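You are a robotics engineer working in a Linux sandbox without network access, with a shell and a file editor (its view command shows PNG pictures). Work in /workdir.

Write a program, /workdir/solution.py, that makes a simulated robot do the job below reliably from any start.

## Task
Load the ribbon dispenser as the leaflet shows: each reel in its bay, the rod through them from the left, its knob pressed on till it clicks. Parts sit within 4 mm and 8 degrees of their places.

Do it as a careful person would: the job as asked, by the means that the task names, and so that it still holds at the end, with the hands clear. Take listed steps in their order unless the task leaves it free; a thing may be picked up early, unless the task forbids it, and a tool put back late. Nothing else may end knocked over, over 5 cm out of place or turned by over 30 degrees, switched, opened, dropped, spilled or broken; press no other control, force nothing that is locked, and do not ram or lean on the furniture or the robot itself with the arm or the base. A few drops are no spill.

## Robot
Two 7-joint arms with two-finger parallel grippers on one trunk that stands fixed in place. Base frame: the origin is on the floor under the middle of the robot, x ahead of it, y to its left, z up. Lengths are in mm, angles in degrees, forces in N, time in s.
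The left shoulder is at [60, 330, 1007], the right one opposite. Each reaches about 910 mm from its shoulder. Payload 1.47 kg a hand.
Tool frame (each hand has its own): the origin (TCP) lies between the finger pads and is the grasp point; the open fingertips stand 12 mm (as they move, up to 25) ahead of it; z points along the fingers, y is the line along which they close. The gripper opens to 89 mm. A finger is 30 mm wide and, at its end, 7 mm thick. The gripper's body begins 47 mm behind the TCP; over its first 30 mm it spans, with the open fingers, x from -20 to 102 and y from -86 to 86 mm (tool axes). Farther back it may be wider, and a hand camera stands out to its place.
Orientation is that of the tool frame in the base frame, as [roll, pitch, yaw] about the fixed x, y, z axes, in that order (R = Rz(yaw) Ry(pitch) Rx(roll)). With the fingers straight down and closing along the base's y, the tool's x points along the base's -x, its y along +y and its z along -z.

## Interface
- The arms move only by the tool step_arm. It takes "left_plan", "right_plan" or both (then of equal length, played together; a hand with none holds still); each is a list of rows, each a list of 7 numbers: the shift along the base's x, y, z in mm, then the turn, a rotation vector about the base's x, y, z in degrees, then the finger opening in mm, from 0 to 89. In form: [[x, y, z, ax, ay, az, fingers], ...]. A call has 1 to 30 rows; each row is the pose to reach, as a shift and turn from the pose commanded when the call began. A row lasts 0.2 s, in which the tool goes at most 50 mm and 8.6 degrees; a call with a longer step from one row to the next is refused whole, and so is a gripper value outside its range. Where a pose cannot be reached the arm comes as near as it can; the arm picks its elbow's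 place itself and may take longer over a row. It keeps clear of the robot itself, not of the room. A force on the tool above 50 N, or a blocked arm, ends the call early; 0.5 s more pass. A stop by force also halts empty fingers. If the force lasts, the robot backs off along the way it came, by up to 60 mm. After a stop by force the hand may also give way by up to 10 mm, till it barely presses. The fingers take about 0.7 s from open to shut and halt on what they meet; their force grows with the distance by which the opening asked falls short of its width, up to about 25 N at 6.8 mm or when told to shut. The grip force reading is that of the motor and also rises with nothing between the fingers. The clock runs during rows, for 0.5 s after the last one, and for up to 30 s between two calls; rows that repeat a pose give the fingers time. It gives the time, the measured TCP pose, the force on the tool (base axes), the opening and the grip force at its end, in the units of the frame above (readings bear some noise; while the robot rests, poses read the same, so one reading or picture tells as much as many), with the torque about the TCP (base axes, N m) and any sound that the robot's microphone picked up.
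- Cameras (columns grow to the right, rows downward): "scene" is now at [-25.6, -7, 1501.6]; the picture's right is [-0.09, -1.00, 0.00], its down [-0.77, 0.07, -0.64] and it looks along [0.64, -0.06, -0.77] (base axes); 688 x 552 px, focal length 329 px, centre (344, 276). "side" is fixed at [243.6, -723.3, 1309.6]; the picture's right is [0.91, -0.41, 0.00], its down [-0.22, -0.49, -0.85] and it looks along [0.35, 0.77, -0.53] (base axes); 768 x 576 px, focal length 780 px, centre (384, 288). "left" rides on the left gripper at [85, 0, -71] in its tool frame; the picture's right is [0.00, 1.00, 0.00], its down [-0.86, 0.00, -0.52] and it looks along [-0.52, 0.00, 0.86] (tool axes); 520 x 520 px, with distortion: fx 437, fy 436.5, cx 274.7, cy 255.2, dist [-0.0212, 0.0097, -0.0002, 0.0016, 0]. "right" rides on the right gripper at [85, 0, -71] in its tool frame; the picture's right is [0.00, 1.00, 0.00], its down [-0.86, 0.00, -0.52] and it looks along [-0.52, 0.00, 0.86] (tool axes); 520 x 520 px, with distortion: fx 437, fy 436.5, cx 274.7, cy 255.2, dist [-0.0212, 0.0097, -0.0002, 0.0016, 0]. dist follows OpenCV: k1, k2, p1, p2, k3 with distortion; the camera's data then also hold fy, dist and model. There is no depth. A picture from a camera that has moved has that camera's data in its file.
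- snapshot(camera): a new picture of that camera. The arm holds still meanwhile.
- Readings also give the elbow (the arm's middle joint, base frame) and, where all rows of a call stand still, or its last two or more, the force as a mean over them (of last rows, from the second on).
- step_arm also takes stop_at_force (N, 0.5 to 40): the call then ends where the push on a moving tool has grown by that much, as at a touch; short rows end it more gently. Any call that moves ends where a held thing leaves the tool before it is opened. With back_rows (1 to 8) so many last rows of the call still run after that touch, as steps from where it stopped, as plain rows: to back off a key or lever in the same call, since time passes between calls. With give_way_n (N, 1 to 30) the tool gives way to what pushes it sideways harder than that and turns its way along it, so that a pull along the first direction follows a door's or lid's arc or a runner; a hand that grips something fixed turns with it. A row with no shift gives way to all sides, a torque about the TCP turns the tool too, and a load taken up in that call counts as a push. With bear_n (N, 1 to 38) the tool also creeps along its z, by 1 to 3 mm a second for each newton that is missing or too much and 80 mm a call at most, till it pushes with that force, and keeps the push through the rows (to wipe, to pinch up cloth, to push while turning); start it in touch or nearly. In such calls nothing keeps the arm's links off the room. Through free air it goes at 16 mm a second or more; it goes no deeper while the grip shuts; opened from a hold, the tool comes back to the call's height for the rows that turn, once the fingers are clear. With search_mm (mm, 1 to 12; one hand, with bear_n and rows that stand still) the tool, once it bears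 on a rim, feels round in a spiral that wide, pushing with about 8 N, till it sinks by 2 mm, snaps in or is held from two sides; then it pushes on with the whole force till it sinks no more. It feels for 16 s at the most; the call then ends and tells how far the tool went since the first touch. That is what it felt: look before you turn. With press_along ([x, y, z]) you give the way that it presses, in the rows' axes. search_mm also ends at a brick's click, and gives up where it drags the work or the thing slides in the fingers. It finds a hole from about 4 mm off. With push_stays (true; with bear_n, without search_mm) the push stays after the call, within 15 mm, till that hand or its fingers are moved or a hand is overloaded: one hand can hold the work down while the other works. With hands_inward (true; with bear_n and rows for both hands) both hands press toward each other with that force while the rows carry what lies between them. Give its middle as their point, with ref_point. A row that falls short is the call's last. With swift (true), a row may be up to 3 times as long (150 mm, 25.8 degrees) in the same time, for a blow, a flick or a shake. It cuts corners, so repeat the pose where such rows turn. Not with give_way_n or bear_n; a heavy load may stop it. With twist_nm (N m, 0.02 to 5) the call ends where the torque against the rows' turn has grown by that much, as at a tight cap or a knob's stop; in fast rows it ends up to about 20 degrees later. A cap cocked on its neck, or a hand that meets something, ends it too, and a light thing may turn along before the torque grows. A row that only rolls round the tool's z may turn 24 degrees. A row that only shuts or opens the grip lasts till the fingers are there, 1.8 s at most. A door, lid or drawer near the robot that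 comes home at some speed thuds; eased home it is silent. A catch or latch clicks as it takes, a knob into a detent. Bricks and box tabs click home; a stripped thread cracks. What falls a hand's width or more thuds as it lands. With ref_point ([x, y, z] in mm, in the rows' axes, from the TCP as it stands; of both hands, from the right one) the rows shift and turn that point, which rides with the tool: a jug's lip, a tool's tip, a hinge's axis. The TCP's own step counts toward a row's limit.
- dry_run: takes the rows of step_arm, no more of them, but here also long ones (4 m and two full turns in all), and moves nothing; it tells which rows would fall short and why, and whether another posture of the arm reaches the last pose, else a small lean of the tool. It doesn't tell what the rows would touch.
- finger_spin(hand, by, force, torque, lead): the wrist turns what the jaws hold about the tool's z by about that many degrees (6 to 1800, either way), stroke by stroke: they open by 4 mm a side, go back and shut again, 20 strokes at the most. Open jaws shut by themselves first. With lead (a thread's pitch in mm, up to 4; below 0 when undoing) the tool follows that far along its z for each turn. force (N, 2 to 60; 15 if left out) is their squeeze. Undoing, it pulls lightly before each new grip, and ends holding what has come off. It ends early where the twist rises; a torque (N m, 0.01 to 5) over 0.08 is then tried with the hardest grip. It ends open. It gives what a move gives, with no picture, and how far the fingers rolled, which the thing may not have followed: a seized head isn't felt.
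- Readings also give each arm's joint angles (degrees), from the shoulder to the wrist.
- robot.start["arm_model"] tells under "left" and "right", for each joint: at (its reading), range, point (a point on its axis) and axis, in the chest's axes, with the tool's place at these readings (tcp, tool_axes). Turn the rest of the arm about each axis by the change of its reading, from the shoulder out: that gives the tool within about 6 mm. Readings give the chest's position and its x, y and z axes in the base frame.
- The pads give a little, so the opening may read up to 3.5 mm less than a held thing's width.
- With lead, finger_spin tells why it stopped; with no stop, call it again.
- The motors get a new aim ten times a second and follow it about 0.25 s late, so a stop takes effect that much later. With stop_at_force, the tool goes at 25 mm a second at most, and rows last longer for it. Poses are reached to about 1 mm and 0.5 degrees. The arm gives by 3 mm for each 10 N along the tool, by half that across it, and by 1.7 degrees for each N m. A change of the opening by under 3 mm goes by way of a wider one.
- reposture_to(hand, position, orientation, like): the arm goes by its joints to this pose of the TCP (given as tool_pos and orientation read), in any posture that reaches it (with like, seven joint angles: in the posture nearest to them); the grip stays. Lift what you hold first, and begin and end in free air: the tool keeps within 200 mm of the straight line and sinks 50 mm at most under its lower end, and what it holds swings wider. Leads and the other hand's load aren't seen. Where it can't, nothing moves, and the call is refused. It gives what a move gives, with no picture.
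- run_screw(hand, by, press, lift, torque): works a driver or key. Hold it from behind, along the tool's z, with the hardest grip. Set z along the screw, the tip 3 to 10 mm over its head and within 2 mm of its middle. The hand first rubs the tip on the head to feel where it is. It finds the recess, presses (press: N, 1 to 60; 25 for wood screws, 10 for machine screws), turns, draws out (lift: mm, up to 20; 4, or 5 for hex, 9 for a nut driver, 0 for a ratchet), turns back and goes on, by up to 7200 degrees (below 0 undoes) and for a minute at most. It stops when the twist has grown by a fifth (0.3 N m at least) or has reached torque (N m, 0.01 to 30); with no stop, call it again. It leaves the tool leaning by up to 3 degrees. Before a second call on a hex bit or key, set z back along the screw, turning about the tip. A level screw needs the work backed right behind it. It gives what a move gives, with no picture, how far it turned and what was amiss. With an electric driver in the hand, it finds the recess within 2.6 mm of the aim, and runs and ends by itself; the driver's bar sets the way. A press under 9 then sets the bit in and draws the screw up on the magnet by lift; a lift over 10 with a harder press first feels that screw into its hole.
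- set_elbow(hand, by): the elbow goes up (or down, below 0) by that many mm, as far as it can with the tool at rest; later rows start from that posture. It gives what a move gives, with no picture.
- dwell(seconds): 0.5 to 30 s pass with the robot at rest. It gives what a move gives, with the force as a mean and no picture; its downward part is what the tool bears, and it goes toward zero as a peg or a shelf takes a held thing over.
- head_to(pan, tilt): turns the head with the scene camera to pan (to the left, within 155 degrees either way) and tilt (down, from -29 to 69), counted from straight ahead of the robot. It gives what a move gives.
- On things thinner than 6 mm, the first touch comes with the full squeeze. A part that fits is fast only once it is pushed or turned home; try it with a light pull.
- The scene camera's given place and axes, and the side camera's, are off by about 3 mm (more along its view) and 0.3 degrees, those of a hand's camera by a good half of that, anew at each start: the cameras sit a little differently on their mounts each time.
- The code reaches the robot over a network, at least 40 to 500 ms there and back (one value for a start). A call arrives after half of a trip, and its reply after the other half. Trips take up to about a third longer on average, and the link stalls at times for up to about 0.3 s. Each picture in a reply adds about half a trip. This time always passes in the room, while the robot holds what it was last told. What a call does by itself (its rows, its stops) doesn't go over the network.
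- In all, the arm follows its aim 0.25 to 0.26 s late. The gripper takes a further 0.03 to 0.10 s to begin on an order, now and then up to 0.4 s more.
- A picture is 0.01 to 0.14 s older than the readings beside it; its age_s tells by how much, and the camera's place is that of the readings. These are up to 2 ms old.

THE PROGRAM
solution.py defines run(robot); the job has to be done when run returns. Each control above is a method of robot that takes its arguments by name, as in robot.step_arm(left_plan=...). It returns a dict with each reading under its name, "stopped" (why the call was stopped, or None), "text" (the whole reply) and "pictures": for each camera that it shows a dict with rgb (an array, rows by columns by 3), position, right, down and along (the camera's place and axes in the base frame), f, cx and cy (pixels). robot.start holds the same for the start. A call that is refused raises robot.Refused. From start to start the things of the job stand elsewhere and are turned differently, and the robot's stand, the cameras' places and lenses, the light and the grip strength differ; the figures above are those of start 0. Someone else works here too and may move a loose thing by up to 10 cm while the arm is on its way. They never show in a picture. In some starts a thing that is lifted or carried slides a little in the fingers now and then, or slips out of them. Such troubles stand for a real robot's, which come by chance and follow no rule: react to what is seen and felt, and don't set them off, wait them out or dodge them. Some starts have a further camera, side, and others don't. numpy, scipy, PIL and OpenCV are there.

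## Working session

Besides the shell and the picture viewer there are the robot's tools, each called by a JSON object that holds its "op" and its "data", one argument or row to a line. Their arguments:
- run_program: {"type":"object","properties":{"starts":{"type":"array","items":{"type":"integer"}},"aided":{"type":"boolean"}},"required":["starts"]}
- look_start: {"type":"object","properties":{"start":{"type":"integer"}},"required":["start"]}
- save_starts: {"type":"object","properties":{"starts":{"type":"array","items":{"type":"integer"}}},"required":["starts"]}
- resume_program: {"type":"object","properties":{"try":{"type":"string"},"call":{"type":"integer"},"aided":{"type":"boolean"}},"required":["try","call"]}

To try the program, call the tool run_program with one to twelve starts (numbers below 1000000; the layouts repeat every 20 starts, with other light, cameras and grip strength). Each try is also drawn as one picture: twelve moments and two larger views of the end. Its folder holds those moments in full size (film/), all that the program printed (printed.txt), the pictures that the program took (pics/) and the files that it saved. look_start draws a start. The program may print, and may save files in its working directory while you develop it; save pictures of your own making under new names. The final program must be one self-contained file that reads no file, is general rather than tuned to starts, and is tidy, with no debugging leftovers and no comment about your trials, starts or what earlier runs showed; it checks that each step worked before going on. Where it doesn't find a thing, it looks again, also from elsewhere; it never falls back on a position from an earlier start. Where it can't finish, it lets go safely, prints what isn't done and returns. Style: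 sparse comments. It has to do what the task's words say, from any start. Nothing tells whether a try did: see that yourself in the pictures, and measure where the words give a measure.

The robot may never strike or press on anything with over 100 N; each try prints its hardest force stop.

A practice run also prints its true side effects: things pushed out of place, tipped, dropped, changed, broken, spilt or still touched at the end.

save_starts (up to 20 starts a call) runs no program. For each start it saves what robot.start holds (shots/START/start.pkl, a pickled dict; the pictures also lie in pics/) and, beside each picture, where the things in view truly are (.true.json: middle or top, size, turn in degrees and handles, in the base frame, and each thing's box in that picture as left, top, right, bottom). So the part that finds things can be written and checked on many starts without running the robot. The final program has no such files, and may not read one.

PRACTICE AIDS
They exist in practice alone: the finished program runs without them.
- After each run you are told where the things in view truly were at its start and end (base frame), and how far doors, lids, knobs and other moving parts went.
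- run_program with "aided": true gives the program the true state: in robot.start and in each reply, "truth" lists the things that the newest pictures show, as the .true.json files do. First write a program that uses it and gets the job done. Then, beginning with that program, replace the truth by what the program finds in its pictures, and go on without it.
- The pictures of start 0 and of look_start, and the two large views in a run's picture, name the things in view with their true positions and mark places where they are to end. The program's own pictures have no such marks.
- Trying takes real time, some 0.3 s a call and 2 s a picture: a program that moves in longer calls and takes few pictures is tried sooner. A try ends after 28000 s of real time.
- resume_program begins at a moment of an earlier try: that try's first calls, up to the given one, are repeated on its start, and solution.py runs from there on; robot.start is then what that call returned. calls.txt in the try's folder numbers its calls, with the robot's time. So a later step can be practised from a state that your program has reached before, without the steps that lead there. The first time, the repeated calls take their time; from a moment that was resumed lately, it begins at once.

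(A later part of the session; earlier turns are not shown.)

View /tmp/m.png

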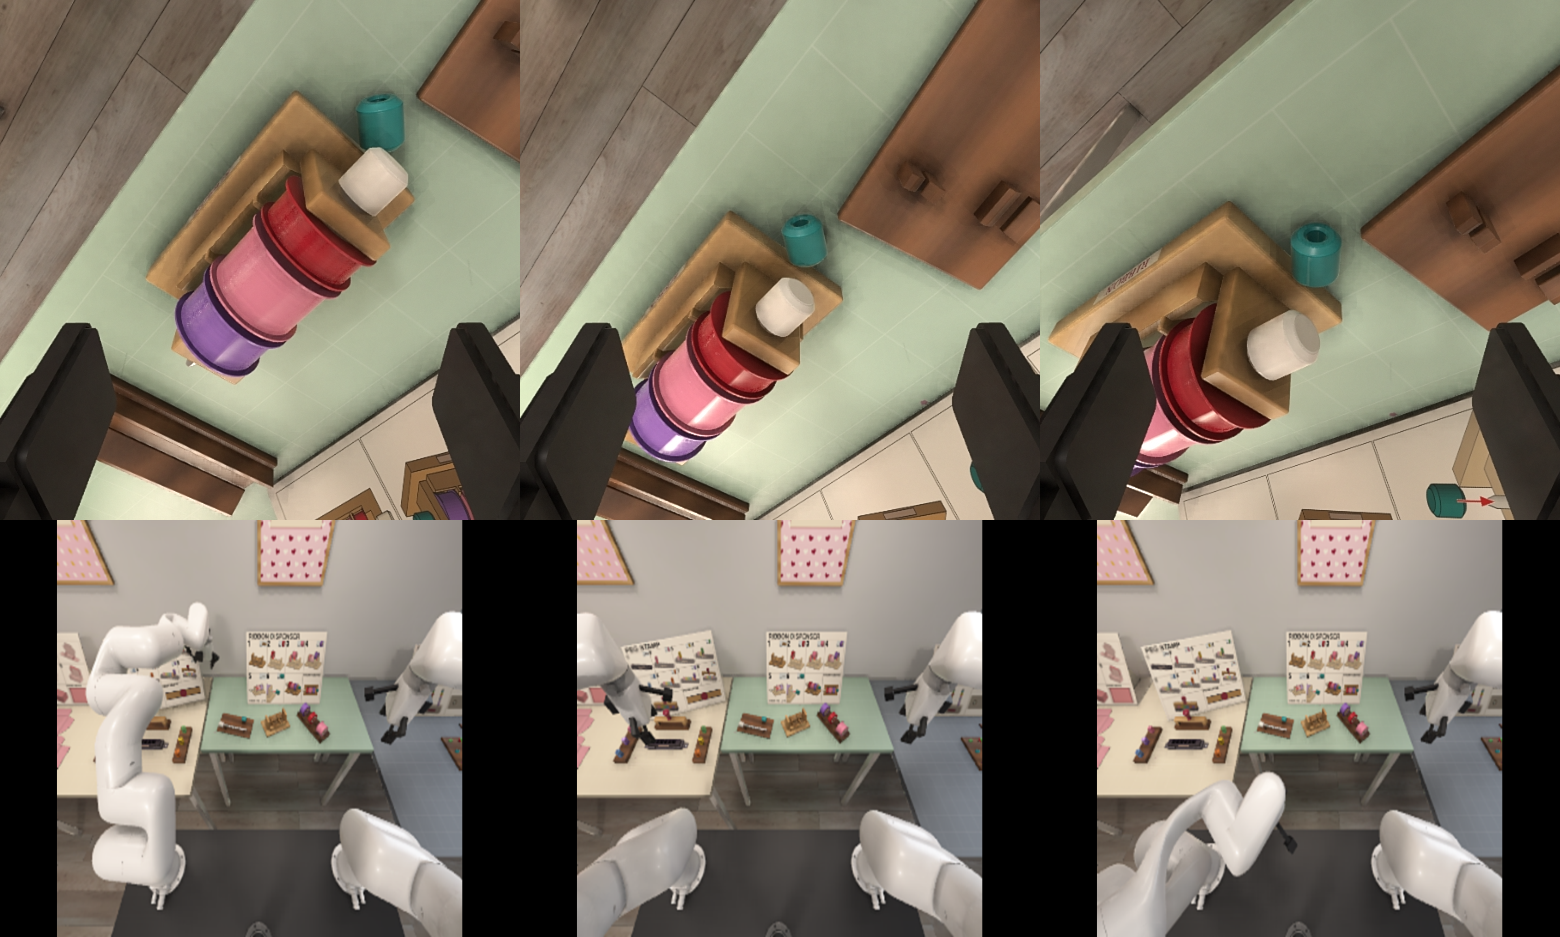

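```bash
cd /workdir; md5sum solution.py dev_bak7/final_v3.py; ls; ls runs | tail -5; ls runs/034_start5000 runs/034_start5000/pics | head -80; cat runs/034_start5000/printed.txt
```

```text
c8dcc2bf83162f86745928da9eec0936  solution.py
c8dcc2bf83162f86745928da9eec0936  dev_bak7/final_v3.py
__pycache__
dev
dev_bak1
dev_bak2
dev_bak3
dev_bak4
dev_bak5
dev_bak6
dev_bak7
pics
runs
shots
solution.py
start0
tab.py
v
034_start5005
034_start5006
034_start5007
034_start5008
034_start5009
runs/034_start5000:
calls.txt
film
film.png
pics
printed.txt
solution.py

runs/034_start5000/pics:
000_left.json
000_left.png
000_right.json
000_right.png
000_scene.json
000_scene.png
000_side.json
000_side.png
001_left.json
001_left.png
002_right.json
002_right.png
008_scene.json
008_scene.png
012_right.json
012_right.png
016_scene.json
016_scene.png
020_left.json
020_left.png
027_right.json
027_right.png
032_scene.json
032_scene.png
043_right.json
043_right.png
047_scene.json
047_scene.png
051_left.json
051_left.png
056_left.json
056_left.png
061_scene.json
061_scene.png
064_left.json
064_left.png
069_left.json
069_left.png
074_left.json
074_left.png
080_right.json
080_right.png
084_right.json
084_right.png
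087_right.json
087_right.png
091_right.json
091_right.png
095_right.json
095_right.png
099_right.json
099_right.png
105_scene.json
105_scene.png
108_right.json
108_right.png
127_left.json
127_left.png
130_left.json
130_left.png
134_left.json
134_left.png
140_scene.json
140_scene.png
142_scene.json
142_scene.png
145_right.json
145_right.png
149_right.json
149_right.png
162_right.json
While setting the stand: the right arm was stopped on its way.
The dispenser is loaded.
```

```bash
cd /workdir; wc -l dev/p*.py; cat dev/p4_job.py | sed -n 1,420p
```

```text
   48 dev/p0_dev.py
  314 dev/p1_geom.py
  292 dev/p2_see.py
  199 dev/p3_arm.py
  788 dev/p4_job.py
 1641 total
from p3_arm import *  #IMPORT


class Workplace:
    """Looks for things, and moves the hands and what they hold among them."""

    def __init__(self, robot):
        self.link = Link(robot)
        self.arms = self.left, self.right = Arm(self.link, 'left'), Arm(self.link, 'right')
        self.stand, self.rod, self.knob, self.leaflet = Stand(), Rod(), Knob(), Leaflet()
        self.reels = [Reel('red reel', 18, -34.6, (0.92, 0.05, 0.25, 0.12)),
                      Reel('pink reel', 34, -4.0, (0.45, 0.12, 0.11, 0.09)),
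                      Reel('purple reel', 26, 30.6, (0.26, 0.43, 0.11, 0.14))]
        self.bodies = [self.stand, *self.reels, self.rod, self.knob, self.leaflet]
        self.middle, self.tried, self.misses, self.setbacks = np.array([620, -50, TABLE + 25]), [], 0, 0
        self.overview = self.distances = self.clutter = None

    def other(self, arm):
        return self.left if arm is self.right else self.right

    def nearest(self, point):
        return sorted(self.arms, key=lambda arm: size((arm.shoulder - point)[:2]))

    def loaded(self):
        return [body for body in self.bodies if body.carrier is self.stand]

    def on_axis(self, x, z=HOLE):
        return self.stand.pose @ (x, 0, z)

    def snap(self, arm=None):
        name = arm.name if arm else 'scene'
        self.link('dwell', seconds=0.5)
        picture = self.link('snapshot', camera=name)['pictures'][name]
        given = camera_pose(picture)
        if arm:
            given.p = arm.pose @ arm.mount.p
            arm.check_load()
        hands = [(hand_shape(a.gap, 6 if a is arm else 10), a.pose) for a in self.arms]
        return View(picture, arm.camera if arm else Camera(), given, self.bodies, hands)

    def points(self, arm, pose, gap=None):
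        points, body = hand_points(round(arm.gap) if gap is None else gap), arm.load
        return pose @ (np.r_[points, body.local @ np.r_[body.shape.corners, body.shape.skin]] if body else points)

    def clear(self, points, margin, but=(), caution=1.0):
        for body in self.bodies:
            if body.local and body not in but and not body.held:
                near, needed = body.pose.inv() @ points, margin + caution * body.berth
                near = near[size(near) < size(body.shape.corners).max() + needed]
                if len(near) and body.shape.distance(near) < needed:
                    return False
        return points[:, 2].min() > TABLE + min(margin, 2)

    def apart(self, points, arm, pose):
        return hand_shape(arm.gap, 10).distance(pose.inv() @ points) > 35

    def raised(self, arm, pose, extra=0):
        height = TABLE + (arm.load.height if arm.load else 95) + extra
        return pose + Z * max(0, height - self.points(arm, pose)[:, 2].min())

    def travel(self, arm, goal, alone=True):
        """Up as far as needed, across and gently down."""
        if alone:
            self.park(self.other(arm))
        for wary, back, extra in itertools.product((True, False), (0, -60, -130), (0, 20, 40, 80)):
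            start, end = self.raised(arm, arm.aim, extra), self.raised(arm, goal, extra)
            stops = start, start + back * X, end + back * X, end
            way = arm.path(*stops[1:3], 12)
            if (all(self.clear(self.points(arm, pose), 5) for pose in way)
                    and all(arm.reaches(pose, 0.1) for pose in way[::4] if wary)):
                break
        else:
            raise Trouble(f'there is no free way for the {arm.name} hand')
        if end.p[2] < goal.p[2] + 12:
            return arm.move(*stops, goal)
        arm.move(*stops)
        if not arm.feel(goal.p - arm.aim.p, 6, 5):
            raise Trouble(f'the {arm.name} hand met something on its way down')

    def untwist(self, arm):
        """Takes a twisted arm into the open without turning its hand, and straightens it there."""
        if arm.twisted:
            with contextlib.suppress(Trouble):
                self.travel(arm, Pose(arm.rest.p, arm.aim.R), alone=False)
            if arm.pose.p[2] > TABLE + 170:
                arm.straighten()

    def park(self, arm):
        self.unload(arm)
        self.untwist(arm)
        if size(arm.pose.step_to(arm.rest)) > 15:
            self.travel(arm, arm.rest, alone=False)
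            if abs(arm.read('joint angles')[2]) > 20:
                arm.straighten()

    def look(self, arm, target, toward, distance=215, slope=58, beside=()):
        """A picture of target, taken looking toward a heading or as near to it as the arm can."""
        choices = []
        for aside, steeper, yaw in lattice(range(-180, 180, 15), (-10, 0, 12), range(-100, 101, 50)):
            sight = turn((toward + aside) * Z) @ turn((slope + steeper) * Y) @ X
            R = tool(toward + aside + 180 + yaw)
            R = swing(R @ arm.mount.R[:, 2], sight) @ R
            cost = abs(aside) + abs(steeper) + between(R[:, 2], -Z)
            choices.append((cost, Pose(target - distance * sight - R @ arm.mount.p, R)))
        for _, pose in sorted(choices, key=lambda choice: choice[0]):
            points = self.points(arm, pose, 89)
            if (points[:, 2].min() > TABLE + 70 and self.clear(points, 15) and arm.reaches(pose)
                    and all(self.apart(points, self.other(arm), there) for there in beside)):
                arm.opening = 89
                self.travel(arm, pose, alone=not beside)
                return self.snap(arm)
        raise Trouble(f'the {arm.name} camera cannot get a view')

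    def survey(self):
        """Pictures the table, and maps its edges and what is on it besides the stand."""
        for arm in self.arms:
            self.park(arm)
        view = self.overview = self.snap()
        if self.stand.local:
            back = self.stand.pose.inv()
            free = view.sample(view.table(self.stand.pose.p), view.project(CELLS))
            free |= self.stand.shape.hides(back @ view.pose.p, back @ CELLS, 12)
            free = cv2.medianBlur(free.reshape(len(GRID[0]), -1).astype(np.uint8), 3)
            inward = np.cumsum(free, 0)
            self.clutter = (free == 0) & (inward > 5)
            # The table's front face looks like 20 mm more of its top.
            self.distances = CELL * cv2.distanceTransform(np.pad(free & (inward > 5), 1), cv2.DIST_L2, 5)[1:-1, 1:-1]
            dev_image('room', self.distances)  #DEV

    def hints(self, body):
        if body.local:
            yield body.pose.p[:2]
        for _ in range(2):
            self.survey()
            yield from (spot[:2] for spot in self.overview.spots(body, self.middle, 480, 2))
        yield from (self.middle + lattice([0], [150, -150, 0, 300, -300], [0]))[:, :2]

    def locate(self, body, hand=None, side=0):
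        """Finds a body with a hand camera; gives the arm and its picture."""
        for n, hint in enumerate(self.hints(body), side + self.misses):
            spot = np.r_[hint, TABLE + body.middle]
            for _ in range(2):
                arm = self.nearest(spot)[0]
                if hand and size((hand.shoulder - spot)[:2]) < 725:
                    arm = hand
                view = self.look(arm, spot, arm.sense * (-50, -130, 60)[n % 3], 230)
                if not self.search(body, view, spot):
                    break
                off, spot[:2] = size((body.pose.p - spot)[:2]), body.pose.p[:2]
                if off < 45:
                    return arm, view
        self.misses += 1
        raise Trouble(f'the {body.name} was not found')

    def search(self, body, view, spot):
        there = self.track(body, view)
        moved = view.find(body, spot, 170, view.match(body) + 0.02 if there else body.sure)
        if moved and body is self.stand:
            self.orient([view])
        if moved: dev_note('search', body, view)  #DEV
        return there or moved

    def likeliest(self, body, poses, views):
        """Of several poses of a body, takes the one that suits it and its contents best."""
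        family, found = [b for b in self.bodies if body in (b, b.carrier)], []
        for body.pose in poses:
            fit([body], views)
            found.append((sum(view.match(b) for view in views for b in family), body.pose))
        body.pose = max(found, key=lambda pair: pair[0])[1]
        dev_print('likeliest', np.array([m for m, _ in found]))  #DEV

    def orient(self, views):
        self.likeliest(self.stand, [self.stand.pose @ flat((0, 0, 0), yaw) for yaw in (0, 180)], views)

    def track(self, body, view, reach=8):
        """Refits a body near where it should be; tells whether it is there."""
        if not body.local:
            return False
        before = body.local
        fit([body], [view], (reach, 5, 2))
        dev_note('track', body, view)  #DEV
        if view.match(body) > body.sure - 0.06 * body.local.near(before, 1.5, 1.5):
            return True
        body.local = before
        return False

    def follow(self, body, view, within=10):
        before = body.pose
        if not self.track(body, view, 14) or size(before.p - body.pose.p) > within:
            raise Trouble(f'the {body.name} is not where it was')

    def calibrate(self, arm):
        """Finds how the camera sits on the hand, from three views of the stand."""
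        if not arm.camera.rough:
            return
        stand = self.stand
        seen, view = self.locate(stand, arm)
        found = [(view, stand.pose.p, view.match(stand))] if seen is arm else []
        for toward in (-50, -150, 80)[len(found):]:
            view = self.look(arm, self.on_axis(0, 25), arm.sense * (toward + 15 * (self.setbacks % 3)))
            if not self.search(stand, view, self.on_axis(0, 25)):
                raise Trouble('the stand is not where it was')
            found.append((view, stand.pose.p, view.match(stand)))
        views, places, matches = zip(*found)
        unknowns = np.vstack([np.c_[X, Y, -view.pose.R] for view in views])
        x, y, *shift = np.linalg.lstsq(unknowns, np.ravel(np.array(places) - TABLE * Z), rcond=None)[0]
        stand.pose, arm.camera.error, arm.camera.rough = flat((x, y, TABLE), stand.pose.yaw), Pose(shift), False
        fit([stand], views, (5, 3, 2), arm.camera)
        self.orient(views)
        fit([stand], views, (4, 2), arm.camera)
        dev_note(f'calibrate {Pose().step_to(arm.camera.error)} {np.array(matches)}', stand, *views)  #DEV
        if any(view.match(stand) < max(stand.sure, match - 0.08) for view, match in zip(views, matches)):
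            arm.camera = Camera(rough=True)
            raise Trouble('the views of the stand disagree')
        chroma = np.vstack([view.probe(view.chroma, stand, stand.shape.skin) for view in views])
        arm.camera.tinge = np.clip(np.median(chroma, 0) - stand.tint[:2], -0.12, 0.12)

    def room(self, points):
        return self.distances[cell(points)]

    def space(self, points):
        outside = np.abs(self.stand.pose.inv() @ points)[..., :2] - (80, 42)
        return np.minimum(self.room(points), size(np.maximum(outside, 0)))

    def stretch(self, points, arms=()):
        return np.max([size((points - arm.shoulder)[..., :2]) for arm in arms or self.arms], 0)

    def grips(self, body):
        """Tool poses that close across a round part's diameter, or on its ends; the firmest first."""
        pose, tip, choices = body.pose + body.hold.x * body.pose.axis, fingertip(body.width), []
        line, by_ends = np.linspace(-1, 1, 12) * body.hold.span, body.hold.by_ends
        lying = abs(pose.axis[2]) < 0.85
        if by_ends and not lying:
            return []
        pose.p[2] = max(pose.p[2], TABLE + SHAFT + 1)
        bottom = (pose @ body.shape.ring(0, body.radius)[0])[:, 2].min() - body.half * abs(pose.axis[2])
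        floor = max(bottom, TABLE) + (body.sunk if lying and bottom > TABLE + 5 and not body.cramped else 2.5)
        across, deep = lattice(np.arange(-18, 18.1, 1.5), np.arange(-3, 19, 1.0)).T
        yaws = pose.yaw + 90 * by_ends + np.arange(0, 360, 180 if lying else 30)
        leans = (0, -12, 12) if body.cramped and lying and not by_ends else (0,)
        for yaw, tilt, lean in lattice(yaws, range(-30, 61, 10), leans):
            R = turn(lean * pose.axis) @ tool(yaw, tilt)
            along = pose.axis * (pose.axis @ R[:, 1])
            R = swing(R[:, 1], unit(along if by_ends else R[:, 1] - along)) @ R
            x, _, z = X if by_ends else pose.axis @ R
            covered = (np.clip((16 - np.abs(across[:, None] + x * line)) / 2, 0, 1)
                       * np.clip((deep[:, None] - z * line + 1) / 7, 0, 1)).mean(1)
            places = pose.p - np.c_[across, 0 * deep, tip - deep] @ R.T
            lowest = places[:, 2] + tip * R[2, 2] - 15 * abs(R[2, 0]) - (body.width / 2 + 18) * abs(R[2, 1])
            awkward = 0.004 * abs(tilt - body.tilt) + 0.02 * abs(lean)
            worth = covered - awkward - 0.01 * np.abs(across) - 0.003 * np.abs(deep - 8)
            good = np.flatnonzero((lowest >= floor) & (covered > 0.25))
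            while len(good):
                best = good[worth[good].argmax()]
                choices.append((worth[best], Pose(places[best], R)))
                good = good[size(places[good] - places[best]) > (2.5 if lying else 6)]
        return [pose for _, pose in sorted(choices, key=lambda choice: -choice[0])]

    def fits(self, body, pose, margin):
        """Whether the hand has room there, both shut on the body and opened."""
        shut, opened = (hand_points(gap) for gap in (body.width, body.width + 22))
        housing, caution = pose @ opened[opened[:, 2] < -50], 0.2 if body.cramped else 1
        return (not self.clutter[cell(housing[housing[:, 2] < TABLE + 42])].any()
                and all(self.clear(pose @ points, margin, [body], caution) for points in (shut, opened)))

    def plan(self, arm, body, uses, suits):
        """A grip that suits, and is free here and at one of the tool poses that uses gives for it."""
        known, useless = {}, set()

        def reaches(pose):
            key = (*pose.R.round(1).ravel(), *pose.p // 50)
            if key not in known:
                known[key] = arm.reaches(pose, 0.8) and arm.reaches(self.raised(arm, pose), 0.4)
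            return known[key]

        for pose in self.grips(body):
            grip = pose.inv() @ body.pose
            kind = (*grip.p.round(), *grip.axis.round(1))
            if kind not in useless and reaches(pose) and suits(pose) and self.fits(body, pose, 2 - body.cramped):
                if any(reaches(use) and self.fits(body, use, 2) for use in uses(grip)):
                    return pose
                useless.add(kind)
        return None

    def pick(self, arm, body, view, uses):
        """Takes a part that view shows; tells whether there was a grip for it."""
        opening, vacant = body.width + 22, view.vacancy(body)
        cradled = abs(body.pose.axis[2]) < 0.12 and body.pose.p[2] > TABLE + body.perch and body.hold == body.holds[0]

        def suits(pose):
            points = pose @ hand_points(opening)
            return (not any(pose.near(tried, 30, 25) for tried in self.tried)
                    and (body.cramped or cradled and pose.R[2, 2] < -0.92 or vacant(points[points[:, 2] < TABLE + 30])))

        pose = self.plan(arm, body, uses, suits)
        if pose is None:
            return False
        self.park(self.other(arm))
        self.tried.append(pose)
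        arm.opening = opening
        self.travel(arm, pose @ Pose(-48 * Z))
        close, before = self.snap(arm), body.pose
        self.follow(body, close, 12)
        fit([body], [close, view], (5, 3, 2))
        if close.match(body) < body.sure:
            self.follow(body, close)
        dev_note('pick', body, close, view)  #DEV
        pose = Pose(body.pose.p, swing(before.axis, body.pose.axis)) @ (pose + -before.p)
        pose = self.plan(arm, body, uses, functools.partial(pose.near, mm=6, degrees=8)) or pose
        if not self.fits(body, pose, 0.3):
            raise Trouble(f'the {body.name} cannot be gripped as planned')
        arm.move(pose @ Pose(-32 * Z))
        if not arm.feel(pose.p - arm.pose.p, 4, 4) and not arm.pose.near(pose, 3, 3):
            arm.move(pose @ Pose(-48 * Z))
            raise Trouble(f'the fingers met something at the {body.name}')
        arm.settle(pose, 1.0)
        if arm.touches:
            arm.move(arm.pose + 2 * Z)
        arm.take(body, body.width)
        body.local.p[1] = 0
        self.withdraw(arm)
        if not arm.load:
            raise Trouble(f'the {body.name} holds fast')
        self.tried.clear()
        return True

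    def threaded(self, body):
        """How far the rod is into the stand, or the knob on the rod's end."""
        mouth, front = (-WALL, TIP) if body is self.rod else (HOME - WALL, 12)
        x, *aside = body.pose.inv() @ self.on_axis(mouth)
        askew = between(body.pose.axis, self.stand.pose.R @ body.place.axis)
        return front - x if size(aside) < 8 and askew < 30 and x > -15 else -np.inf

    def withdraw(self, arm):
        """Raises the hand, having drawn off a threaded rod or knob; a part that holds fast is let go."""
        part = arm.load
        if part in (self.rod, self.knob) and self.threaded(part) > -4:
            if part is self.rod:
                hole = self.on_axis(-WALL)
                arm.move(Pose(hole, swing(part.pose.axis, self.stand.pose.axis)) @ (arm.aim + -hole))
            if not arm.feel(-(self.threaded(part) + 8) * part.pose.axis, 1.6 if part is self.knob else 4, 1.5):
                dev_print('pulled', self.stand.pose.inv() @ part.pose.p, self.link.clicked)  #DEV
                arm.relax()
                self.leave_fast(arm)
        low = arm.aim
        rise = self.raised(arm, low).p[2] - low.p[2]
        if arm.load and rise > 1:
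            arm.move(low + min(rise, 10) * Z)
            self.link('dwell', seconds=1.5)
            dev_print('weight', arm.read('mean force'))  #DEV
            if arm.read('mean force')[2] < -1:
                arm.move(low)
                self.leave_fast(arm)
        if rise > 1:
            arm.move(self.raised(arm, low))

    def leave_fast(self, arm):
        part = arm.load
        arm.release(self.stand if size(self.stand.pose @ part.place.p - part.pose.p) < 12 else None)

    def measure_load(self, arm, view):
        """Finds how the held part sits in the fingers."""
        body = arm.load
        match = view.match(body) if self.track(body, view, 14) else 0
        if match < 0.55:
            pivot = body.pose.R.T @ arm.pose.R[:, 1]
            rotations = [body.pose.R @ turn(pivot * pitch) for pitch in range(-60, 61, 6)]
            if not view.find_near(body, rotations, max(body.sure, match + 0.03)) and not match:
                raise Trouble(f'the {body.name} does not show in the fingers')
            dev_note(f'slid {match:.2f}', body, view)  #DEV

    def check_grip(self, arm, pose):
        if not self.fits(arm.load, pose, 0) or not arm.reaches(pose, 0.2):
            raise Trouble(f'the {arm.load.name} sits badly in the fingers')

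    def places(self, body, *arms):
        """Free places that these arms reach and where the part has not lain yet, the roomiest first."""
        space, stretch, places = self.space(CELLS), self.stretch(CELLS, arms), []
        worth = (4 * np.minimum(space, 55) - 3 * np.maximum(stretch - 700, 0) - 0.1 * stretch
                 - 0.08 * size(CELLS - body.pose.p) - 1000 * (space < 15))
        for _ in range(6):
            spot = CELLS[worth.argmax()]
            places += [flat(spot, yaw) for yaw in body.headings]
            worth[size(CELLS - spot) < 30] -= 1000
        return [place for place in places if not any(place.near(old, 25, 15) for old in body.laid)]

    def lays(self, body, places, give, grip):
        """Tool poses that lay a part on its side, or up to give degrees off that for a more upright hand."""
        R = placing(grip, 0 * X, X).R
        R = turn(unit(np.cross(R[:, 2], -Z)) * min(give, between(R[:, 2], -Z))) @ R
        bottom, fingertips = ((points @ R[2]).min() for points in (grip @ body.shape.corners, hand_points(body.width)))
        if bottom > fingertips + 2 + give / 4:
            return []
        low = Pose(R @ grip.p * (-1, -1, 0) + max(0.5 - bottom, 2.5 - fingertips) * Z, R)
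        return [place @ low for place in places if self.space(place @ low @ grip @ body.shape.skin).min() > 8]

    def resorts(self, body, arm):
        """Ways for an arm to put a part down, those first that bring it to the hand that will use it."""
        user = {self.rod: self.left, self.knob: self.right}.get(body, arm)
        hand, own = Pose((body.radius + 18) * Z, tool(0)), self.places(body, arm)
        opened = hand @ hand_points(round(2 * body.radius) + 22)
        handy = [place for place in self.places(body, arm, user)
                 if self.clear(place @ opened, 4, [body]) and user.reaches(place @ hand)]
        return [functools.partial(self.lays, body, places, give)
                for places, give in ((handy, 0), (handy, 22), (own, 0), (own, 22), (own, 90))]

    def let_go(self, arm, depth):
        """Lowers what the hand holds till it touches down, and leaves it there."""
        if arm.feel(-(depth - 4) * Z):
            arm.feel(-9 * Z, 1.8, 0.6)
        arm.relax()
        arm.release()
        self.withdraw(arm)

    def unload(self, arm):
        """Puts what the hand holds back where it lay, or else on the table."""
        body = arm.load
        if not body:
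            return
        if body is not self.stand:
```

```bash
cd /workdir; sed -n 420,790p dev/p4_job.py
```

```text
        if body is not self.stand:
            self.track(body, self.snap(arm), 14)
            poses = [placing(body.local, arm.origin.p, arm.origin.axis)] if arm.origin else []
            for pose in poses + [pose for lays in self.resorts(body, arm) for pose in lays(body.local)]:
                above = self.points(arm, pose + 5 * Z)
                if arm.reaches(pose, 0.5) and self.fits(body, pose, 0) and self.clear(above, 1):
                    self.travel(arm, pose + 15 * Z)
                    body.laid.append(flat((*body.pose.p[:2], TABLE), body.pose.yaw))
                    return self.let_go(arm, 15)
        self.let_go(arm, self.points(arm, arm.aim)[:, 2].min() - TABLE)

    def grasp(self, body, arms, uses):
        """Takes a part for one of its uses or, failing that, in a way that lets it be laid down better."""
        view = self.examine(body, arms[0])
        origin, resorts = body.pose, {arm: self.resorts(body, arm) for arm in self.nearest(body.pose.p)}
        direct = [(arm, body.holds[0], uses) for arm in arms]
        good, poor = ([(arm, hold, resorts[arm][n]) for n in kinds for hold in body.holds for arm in resorts]
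                      for kinds in ((0, 1), (2, 3, 4)))
        likely = sorted(direct + good, key=lambda way: len(self.tried) > 1 and way[1] == body.holds[0])
        for ways, body.cramped in itertools.product((likely, poor), (False, True)):
            for arm, body.hold, way in ways:
                if self.pick(arm, body, view, way):
                    arm.origin = origin if way is uses and abs(origin.axis[2]) < 0.12 else None
                    return
        self.tried, body.local = [], None
        raise Trouble(f'no hand can grip the {body.name}')

    def fetch(self, body, arms, uses):
        """Has one of arms hold a part for one of its uses, if need be by way of the table; gives both."""
        for _ in range(4):
            self.grasp(body, arms, uses)
            arm = body.carrier
            direct = arm in arms and body.hold == body.holds[0]
            for margin, (n, pose) in itertools.product((1.9, 0.3), enumerate(uses(body.local) if direct else [])):
                if arm.reaches(pose, 0.5) and self.fits(body, pose, margin):
                    return arm, n
            self.unload(arm)
        raise Trouble(f'the {body.name} cannot be turned the right way')

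    def examine(self, body, hand):
        """Finds a part and those beside it; of the knob, also the end with the hole."""
        self.survey()
        arm, view = self.locate(body, hand)
        for part in (*self.reels, self.knob):
            if part is not body and not part.carrier and not self.search(part, view, body.pose.p):
                if part.local and view.shows(part.pose.p[None], part)[0]:
                    part.local = None
        for _ in range(2 if body is self.knob else 0):
            pose = body.pose
            close = self.look(arm, pose.p, pose.yaw if arm.sense * pose.axis[1] < 0 else pose.yaw + 180, 190, 48)
            if not self.search(body, close, pose.p) or size(pose.p - body.pose.p) > 14:
                raise Trouble('the knob is not where it was')
            fit([body], [view, close])
            self.face_knob(close)
            if abs(body.pose.axis @ close.pose.R[:, 2]) > 0.4:
                break
        return view

    def face_knob(self, view):
        """Tells the knob's two ends apart; gives whether they were the other way round."""
        knob = self.knob
        wrong = (view.hole(knob) > 0) != (knob.pose.axis @ (view.pose.p - knob.pose.p) > 0)
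        if wrong:
            knob.pose = knob.pose @ flat((0, 0, 0), 180)
        dev_note(f'hole {view.hole(knob):.2f}', knob, view)  #DEV
        return wrong


class Job(Workplace):
    def prepare(self):
        for arm in self.arms:
            arm.fingers(89)
            arm.straighten()
        for pan, tilt in ((0, 52), (-12, 46), (12, 58)):
            self.link('head_to', pan=pan, tilt=tilt)
            self.survey()
            for spot in self.overview.spots(self.stand, self.middle, 350, 2):
                if self.overview.find_leaflet(self.leaflet, spot + 150 * X):
                    dev_note('leaflet', self.leaflet, self.overview)  #DEV
                    self.stand.pose = flat((*spot[:2], TABLE), -90)
                    return
        raise Trouble('the stand and its leaflet were not found')

    def handy(self):
        return abs(wrap(self.stand.pose.yaw + 90)) < 20 and self.stretch(self.stand.pose.p) < 715

    def set_stand(self):
        """Brings the stand where both hands reach it, with its left end to the left."""
        stand = self.stand
        near = self.nearest(stand.pose.p)[0]
        self.calibrate(near)
        self.survey()
        if not self.handy() or self.room(stand.pose @ stand.foot).min() < 15:
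            room = self.room(CELLS[:, None] + flat((0, 0, 0), -90) @ stand.foot).min(1)
            worth = (3 * np.minimum(room, 30) + np.minimum(room, 70) - 0.2 * size(CELLS - stand.pose.p)
                     - 2 * np.maximum(self.stretch(CELLS) - 650, 0) - 1000 * (room < 8))
            self.carry_stand(flat(CELLS[worth.argmax()], -90))
            if not self.other(near).camera.rough:
                self.verify()
        self.calibrate(self.other(near))
        if not self.handy():
            raise Trouble('the stand is not in its working place')

    def carry_stand(self, place):
        stand, family = self.stand, [self.stand, *self.loaded()]
        goals = place, flat(place.p, stand.pose.yaw + wrap(place.yaw - stand.pose.yaw) / 3)
        for goal, tilt, arm, end in itertools.product(goals, (0, 15, -15), self.nearest(stand.pose.p), (180, 0)):
            grip = Pose(43 * Z, tool(end, tilt))
            if all(arm.reaches(pose @ grip + up * Z, spare) and self.clear(pose @ grip @ hand_points(89), 5, family)
                   for pose in (stand.pose, goal) for up, spare in ((0, 0.8), (75, 0.4))):
                break
        else:
            raise Trouble('no hand can carry the stand')
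        self.park(self.other(arm))
        arm.opening, target = 89, goal @ grip
        self.travel(arm, stand.pose @ grip + 75 * Z)
        self.follow(stand, self.snap(arm))
        arm.move(stand.pose @ grip + 35 * Z)
        if not arm.feel(-35 * Z, 5, 4):
            raise Trouble('the fingers met something at the stand')
        arm.settle(stand.pose @ grip, 1.0)
        arm.take(stand, 60)
        way = arm.path(arm.aim, target)
        lift = 8 if min(self.room(pose @ stand.local @ stand.foot).min() for pose in way) > 10 else 75
        if all(self.clear(self.points(arm, pose + lift * Z), 3) for pose in way):
            arm.move(arm.aim + lift * Z, target + lift * Z, target + 8 * Z)
        else:
            self.travel(arm, target + 8 * Z)
        self.let_go(arm, 8)
        stand.drop()

    def refit(self, arm):
        """Measures the held part and the stand in one new picture."""
        view = self.snap(arm)
        self.measure_load(arm, view)
        self.follow(self.stand, view)
        return view

    def load_reel(self, reel):
        stand, outward = self.stand, reel.place.p[0] / 33

        def seats(grip):
            return [placing(grip, stand.pose @ reel.place.p + Z, side * np.sign(grip.axis[0]) * stand.pose.axis)
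                    for side in (-1, 1)]

        def seat():
            self.refit(arm)
            self.check_grip(arm, seats(reel.local)[side] + 5 * Z)
            return seats(reel.local)[side]

        def enters(aside):
            pose, along = seat(), stand.pose.axis
            for height, depth in ((21, 3), (18, 3.5)):
                arm.settle(pose + height * Z + (aside + 0.6 * outward) * along, 0.9, along)
                if not arm.feel(-depth * Z, 3, 0.5):
                    arm.move(arm.pose + 4 * Z)
                    return False
            return True

        arm, side = self.fetch(reel, self.arms[::-1], seats)
        self.travel(arm, seats(reel.local)[side] + 62 * Z)
        arm.settle(seat() + 50 * Z + -2.2 * outward * stand.pose.axis, 1.0)
        if not arm.feel(-27 * Z, 3, 3):
            raise Trouble(f'the {reel.name} met something over its bay')
        if not any(map(enters, (0, 0.9, -0.9, 0, 1.8, -1.8))):
            raise Trouble(f'the {reel.name} does not go into its bay')
        if arm.feel(-10 * Z, 4, 1.5):
            arm.feel(-6 * Z, 2.5, 0.6)
        arm.release(stand)
        arm.move(arm.aim + 75 * Z)
        self.verify(arm)

    def seated(self, part, view):
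        part.local = part.place
        seen = self.track(part, view)
        askew = between(part.local.axis, part.place.axis)
        dev_note(f'verify {askew:.1f}', part, view)  #DEV
        home = seen and size(part.local.p - part.place.p) < 3.5 and askew < 6
        if home:
            # Its seat fixes a part's axis better than one picture does.
            part.local = Pose(part.local.p, part.place.R)
        return home

    def verify(self, hand=None):
        """Finds the stand anew and checks what it holds; a part that is amiss in three views counts as loose."""
        doubtful = self.loaded()[-1:] if self.rod in self.loaded() else self.loaded()
        if self.rod.local and not self.rod.carrier and self.threaded(self.rod) > 0:
            # A rod that hangs halfway in levers the reels up till it is drawn out.
            doubtful = []
        for side in range(3):
            view = self.locate(self.stand, hand, side)[1]
            doubtful = [part for part in doubtful if not self.seated(part, view)]
            if not doubtful:
                return
        for part in doubtful:
            part.ride(None)
        raise Trouble('not in place: ' + ', '.join(part.name for part in doubtful))

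    def entered(self, grip, depth, droop=0.0):
        """The tool pose that has the rod so far into the stand, with its head level with the holes."""
        return placing(grip, self.on_axis(depth - WALL - TIP), self.stand.pose.R @ turn(droop * Y) @ X)

    def sight_rod(self):
        """Brings the rod before the left wall, and measures it there from above and from the side."""
        stand, rod, arm = self.stand, self.rod, self.left
        self.travel(arm, self.entered(rod.local, -18) + 20 * Z, alone=False)
        self.measure_load(arm, self.snap(arm))
        self.check_grip(arm, self.entered(rod.local, HOME - 2))
        sweep = [self.entered(rod.local, depth) + up * Z for depth in (-18, 60, HOME) for up in (0, 25)]
        self.follow(stand, self.look(self.right, self.on_axis(-70, 45), stand.pose.yaw + 145, 310, 38, sweep))
        self.travel(arm, self.entered(rod.local, -18), alone=False)
        own, view = self.snap(arm), self.snap(self.right)
        self.measure_load(arm, own)
        self.follow(stand, view)
        droops = [Pose(rod.pose.p, turn(pitch * arm.pose.R[:, 1]) @ rod.pose.R) for pitch in range(-6, 7, 2)]
        self.likeliest(rod, droops, [own, view])
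        dev_note('rod', rod, own, view)  #DEV
        if min(own.match(rod), view.match(rod)) < rod.sure:
            raise Trouble('the views of the rod disagree')

    def push_rod(self, droop):
        """Pushes the rod into each wall and reel in turn; tells whether it got home."""
        stand, rod, arm = self.stand, self.rod, self.left
        arm.settle(self.entered(rod.local, -6, droop), 0.5)
        for depth in (8, 19, 42, 80, 107, HOME):
            arm.feel((depth - self.threaded(rod)) * stand.pose.axis, 9, 2.5)
            view = self.snap(self.right)
            self.likeliest(stand, [stand.pose + pushed * stand.pose.axis for pushed in (0, 5, 10)], [view])
            self.follow(stand, view)
            dev_print('pushed', depth, round(self.threaded(rod), 1), arm.read('mean force'), arm.read('moment'))  #DEV
            if self.threaded(rod) < depth - 4:
                return False
            arm.settle(self.entered(rod.local, self.threaded(rod), droop), 0.8)
            if depth == 80:
                # Loose for a moment, the rod lines itself up with the holes.
                arm.fingers(rod.width + 10)
                arm.fingers(0)
        return True

    def thread_rod(self):
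        rod, arm = self.rod, self.left
        self.fetch(rod, [arm], lambda grip: [self.entered(grip, HOME + 2)] if grip.axis[0] > 0 else [])
        for droop in (0.5, 1.3, -0.3, 2.0, -1.0):
            self.sight_rod()
            if self.push_rod(droop):
                break
            self.withdraw(arm)
            if not arm.load:
                raise Trouble('the rod is stuck')
        else:
            raise Trouble('the rod does not go through')
        arm.release(self.stand)
        self.withdraw(arm)
        if not self.seated(rod, self.snap(self.right)):
            self.verify(self.right)

    def back_rod(self):
        """Sets the left hand's shut fingertips against the rod's head."""
        arm, along = self.left, self.stand.pose.axis
        stop = Pose(R=turn(self.stand.pose.R @ (-30 * Y)) @ tool(self.stand.pose.yaw + 90))
        finger = (0, 7 * np.sign(stop.R[:, 1] @ along), fingertip(0))
        stop.p = self.on_axis(-WALL - 2 * SHOULDER - 9) - stop.R @ finger
        arm.fingers(0)
        self.travel(arm, stop, alone=False)
        arm.settle(stop, 1.0)
        arm.feel(9.5 * along, 2.5, 1)

    def press_knob(self):
        stand, knob, arm = self.stand, self.knob, self.right

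        def off_wall(grip, gap):
            return placing(grip, self.on_axis(WALL + 12 + gap, knob.place.p[2]), -stand.pose.axis)

        def lookout():
            """The pose before the wall, tipped back as far as the camera needs to see past the reels."""
            pose = off_wall(knob.local, 30)
            centre, low = pose @ knob.local.p, max(0, between(pose.axis, Z) - 90)
            return Pose(centre, turn(low * pose.R[:, 1])) @ (pose + -centre)

        def slides(aside):
            arm.move(lookout())
            self.refit(arm)
            before = off_wall(knob.local, 21) + stand.pose.R @ aside
            arm.settle(before, 0.5)
            if arm.feel(-11 * stand.pose.axis, 4, 1):
                return True
            arm.move(before)
            return False

        self.fetch(knob, [arm], lambda grip: [off_wall(grip, -2)] if grip.axis[0] > 0 else [])
        self.travel(arm, lookout() + 15 * Z)
        if self.face_knob(self.refit(arm)):
            raise Trouble('the knob is held the wrong way round')
        self.check_grip(arm, off_wall(knob.local, 1))
        self.travel(arm, lookout())
        self.back_rod()
        along, self.link.clicked = stand.pose.axis, False
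        if not any(slides(1.6 * aside) for aside in (0 * Z, -Z, Z, -Y, Y)):
            raise Trouble('the knob does not slide onto the rod')
        for _ in range(14):
            if self.link.clicked or size(arm.read('ft_force')) > 22:
                break
            arm.feel(-2 * along, 20, 0.7)
        arm.relax()
        self.left.move(self.left.aim + -12 * along)
        for hand in self.arms:
            self.withdraw(hand)
        if knob.carrier is not stand:
            raise Trouble('the knob is not fast')
        self.verify(arm)

    def draw_out(self, arm):
        if arm.load is self.stand:
            self.unload(arm)
            self.stand.drop()
        self.withdraw(arm)

    def recover(self):
        """Draws the hands out, empties them and looks at the stand again."""
        for arm in self.arms:
            with contextlib.suppress(Trouble):
                arm.relax()
        for step, arm in itertools.product((self.draw_out, self.untwist, self.unload), self.arms):
            step(arm)
        if self.stand.local:
            self.verify()

    def remaining(self):
        """The steps that are still to do, in their order."""
        steps = [('finding the stand', self.prepare, self.stand.local),
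                 ('setting the stand', self.set_stand, not any(arm.camera.rough for arm in self.arms) and self.handy())]
        steps += [(f'loading the {reel.name}', functools.partial(self.load_reel, reel), reel in self.loaded())
                  for reel in self.reels]
        steps += [('threading the rod', self.thread_rod, self.rod in self.loaded()),
                  ('pressing the knob on', self.press_knob, self.knob in self.loaded())]
        return [(name, step) for name, step, done in steps if not done and not steps[-1][2]]

    def work(self):
        failures, shaken = collections.Counter(), False
        while shaken or self.remaining():
            name, step = (self.remaining() + [('checking', None)])[0]
            try:
                (self.recover if shaken else step)()
                shaken = False
            except (Trouble, ValueError) as trouble:
                print(f'While {name}: {trouble}.')
                dev_trouble(trouble)  #DEV
                failures[name], self.setbacks, shaken = failures[name] + 1, self.setbacks + 1, True
                if failures[name] > 9 or self.misses > 2:
                    raise

    def leave(self):
        """Empties and parks the hands, as far as that can be done."""
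        for step, arm in itertools.product((self.draw_out, self.park), self.arms):
            with contextlib.suppress(Trouble, ValueError):
                step(arm)


def run(robot):
    job = Job(robot)
    dev_start(job)  #DEV
    try:
        job.work()
        print('The dispenser is loaded.')
    except (Trouble, ValueError) as trouble:
        undone = ', '.join(name for name, _ in job.remaining()) or 'the last check'
        print(f'Stopped, since {trouble}. Not done: {undone}.')
    job.leave()
    dev_end(job)  #DEV
```

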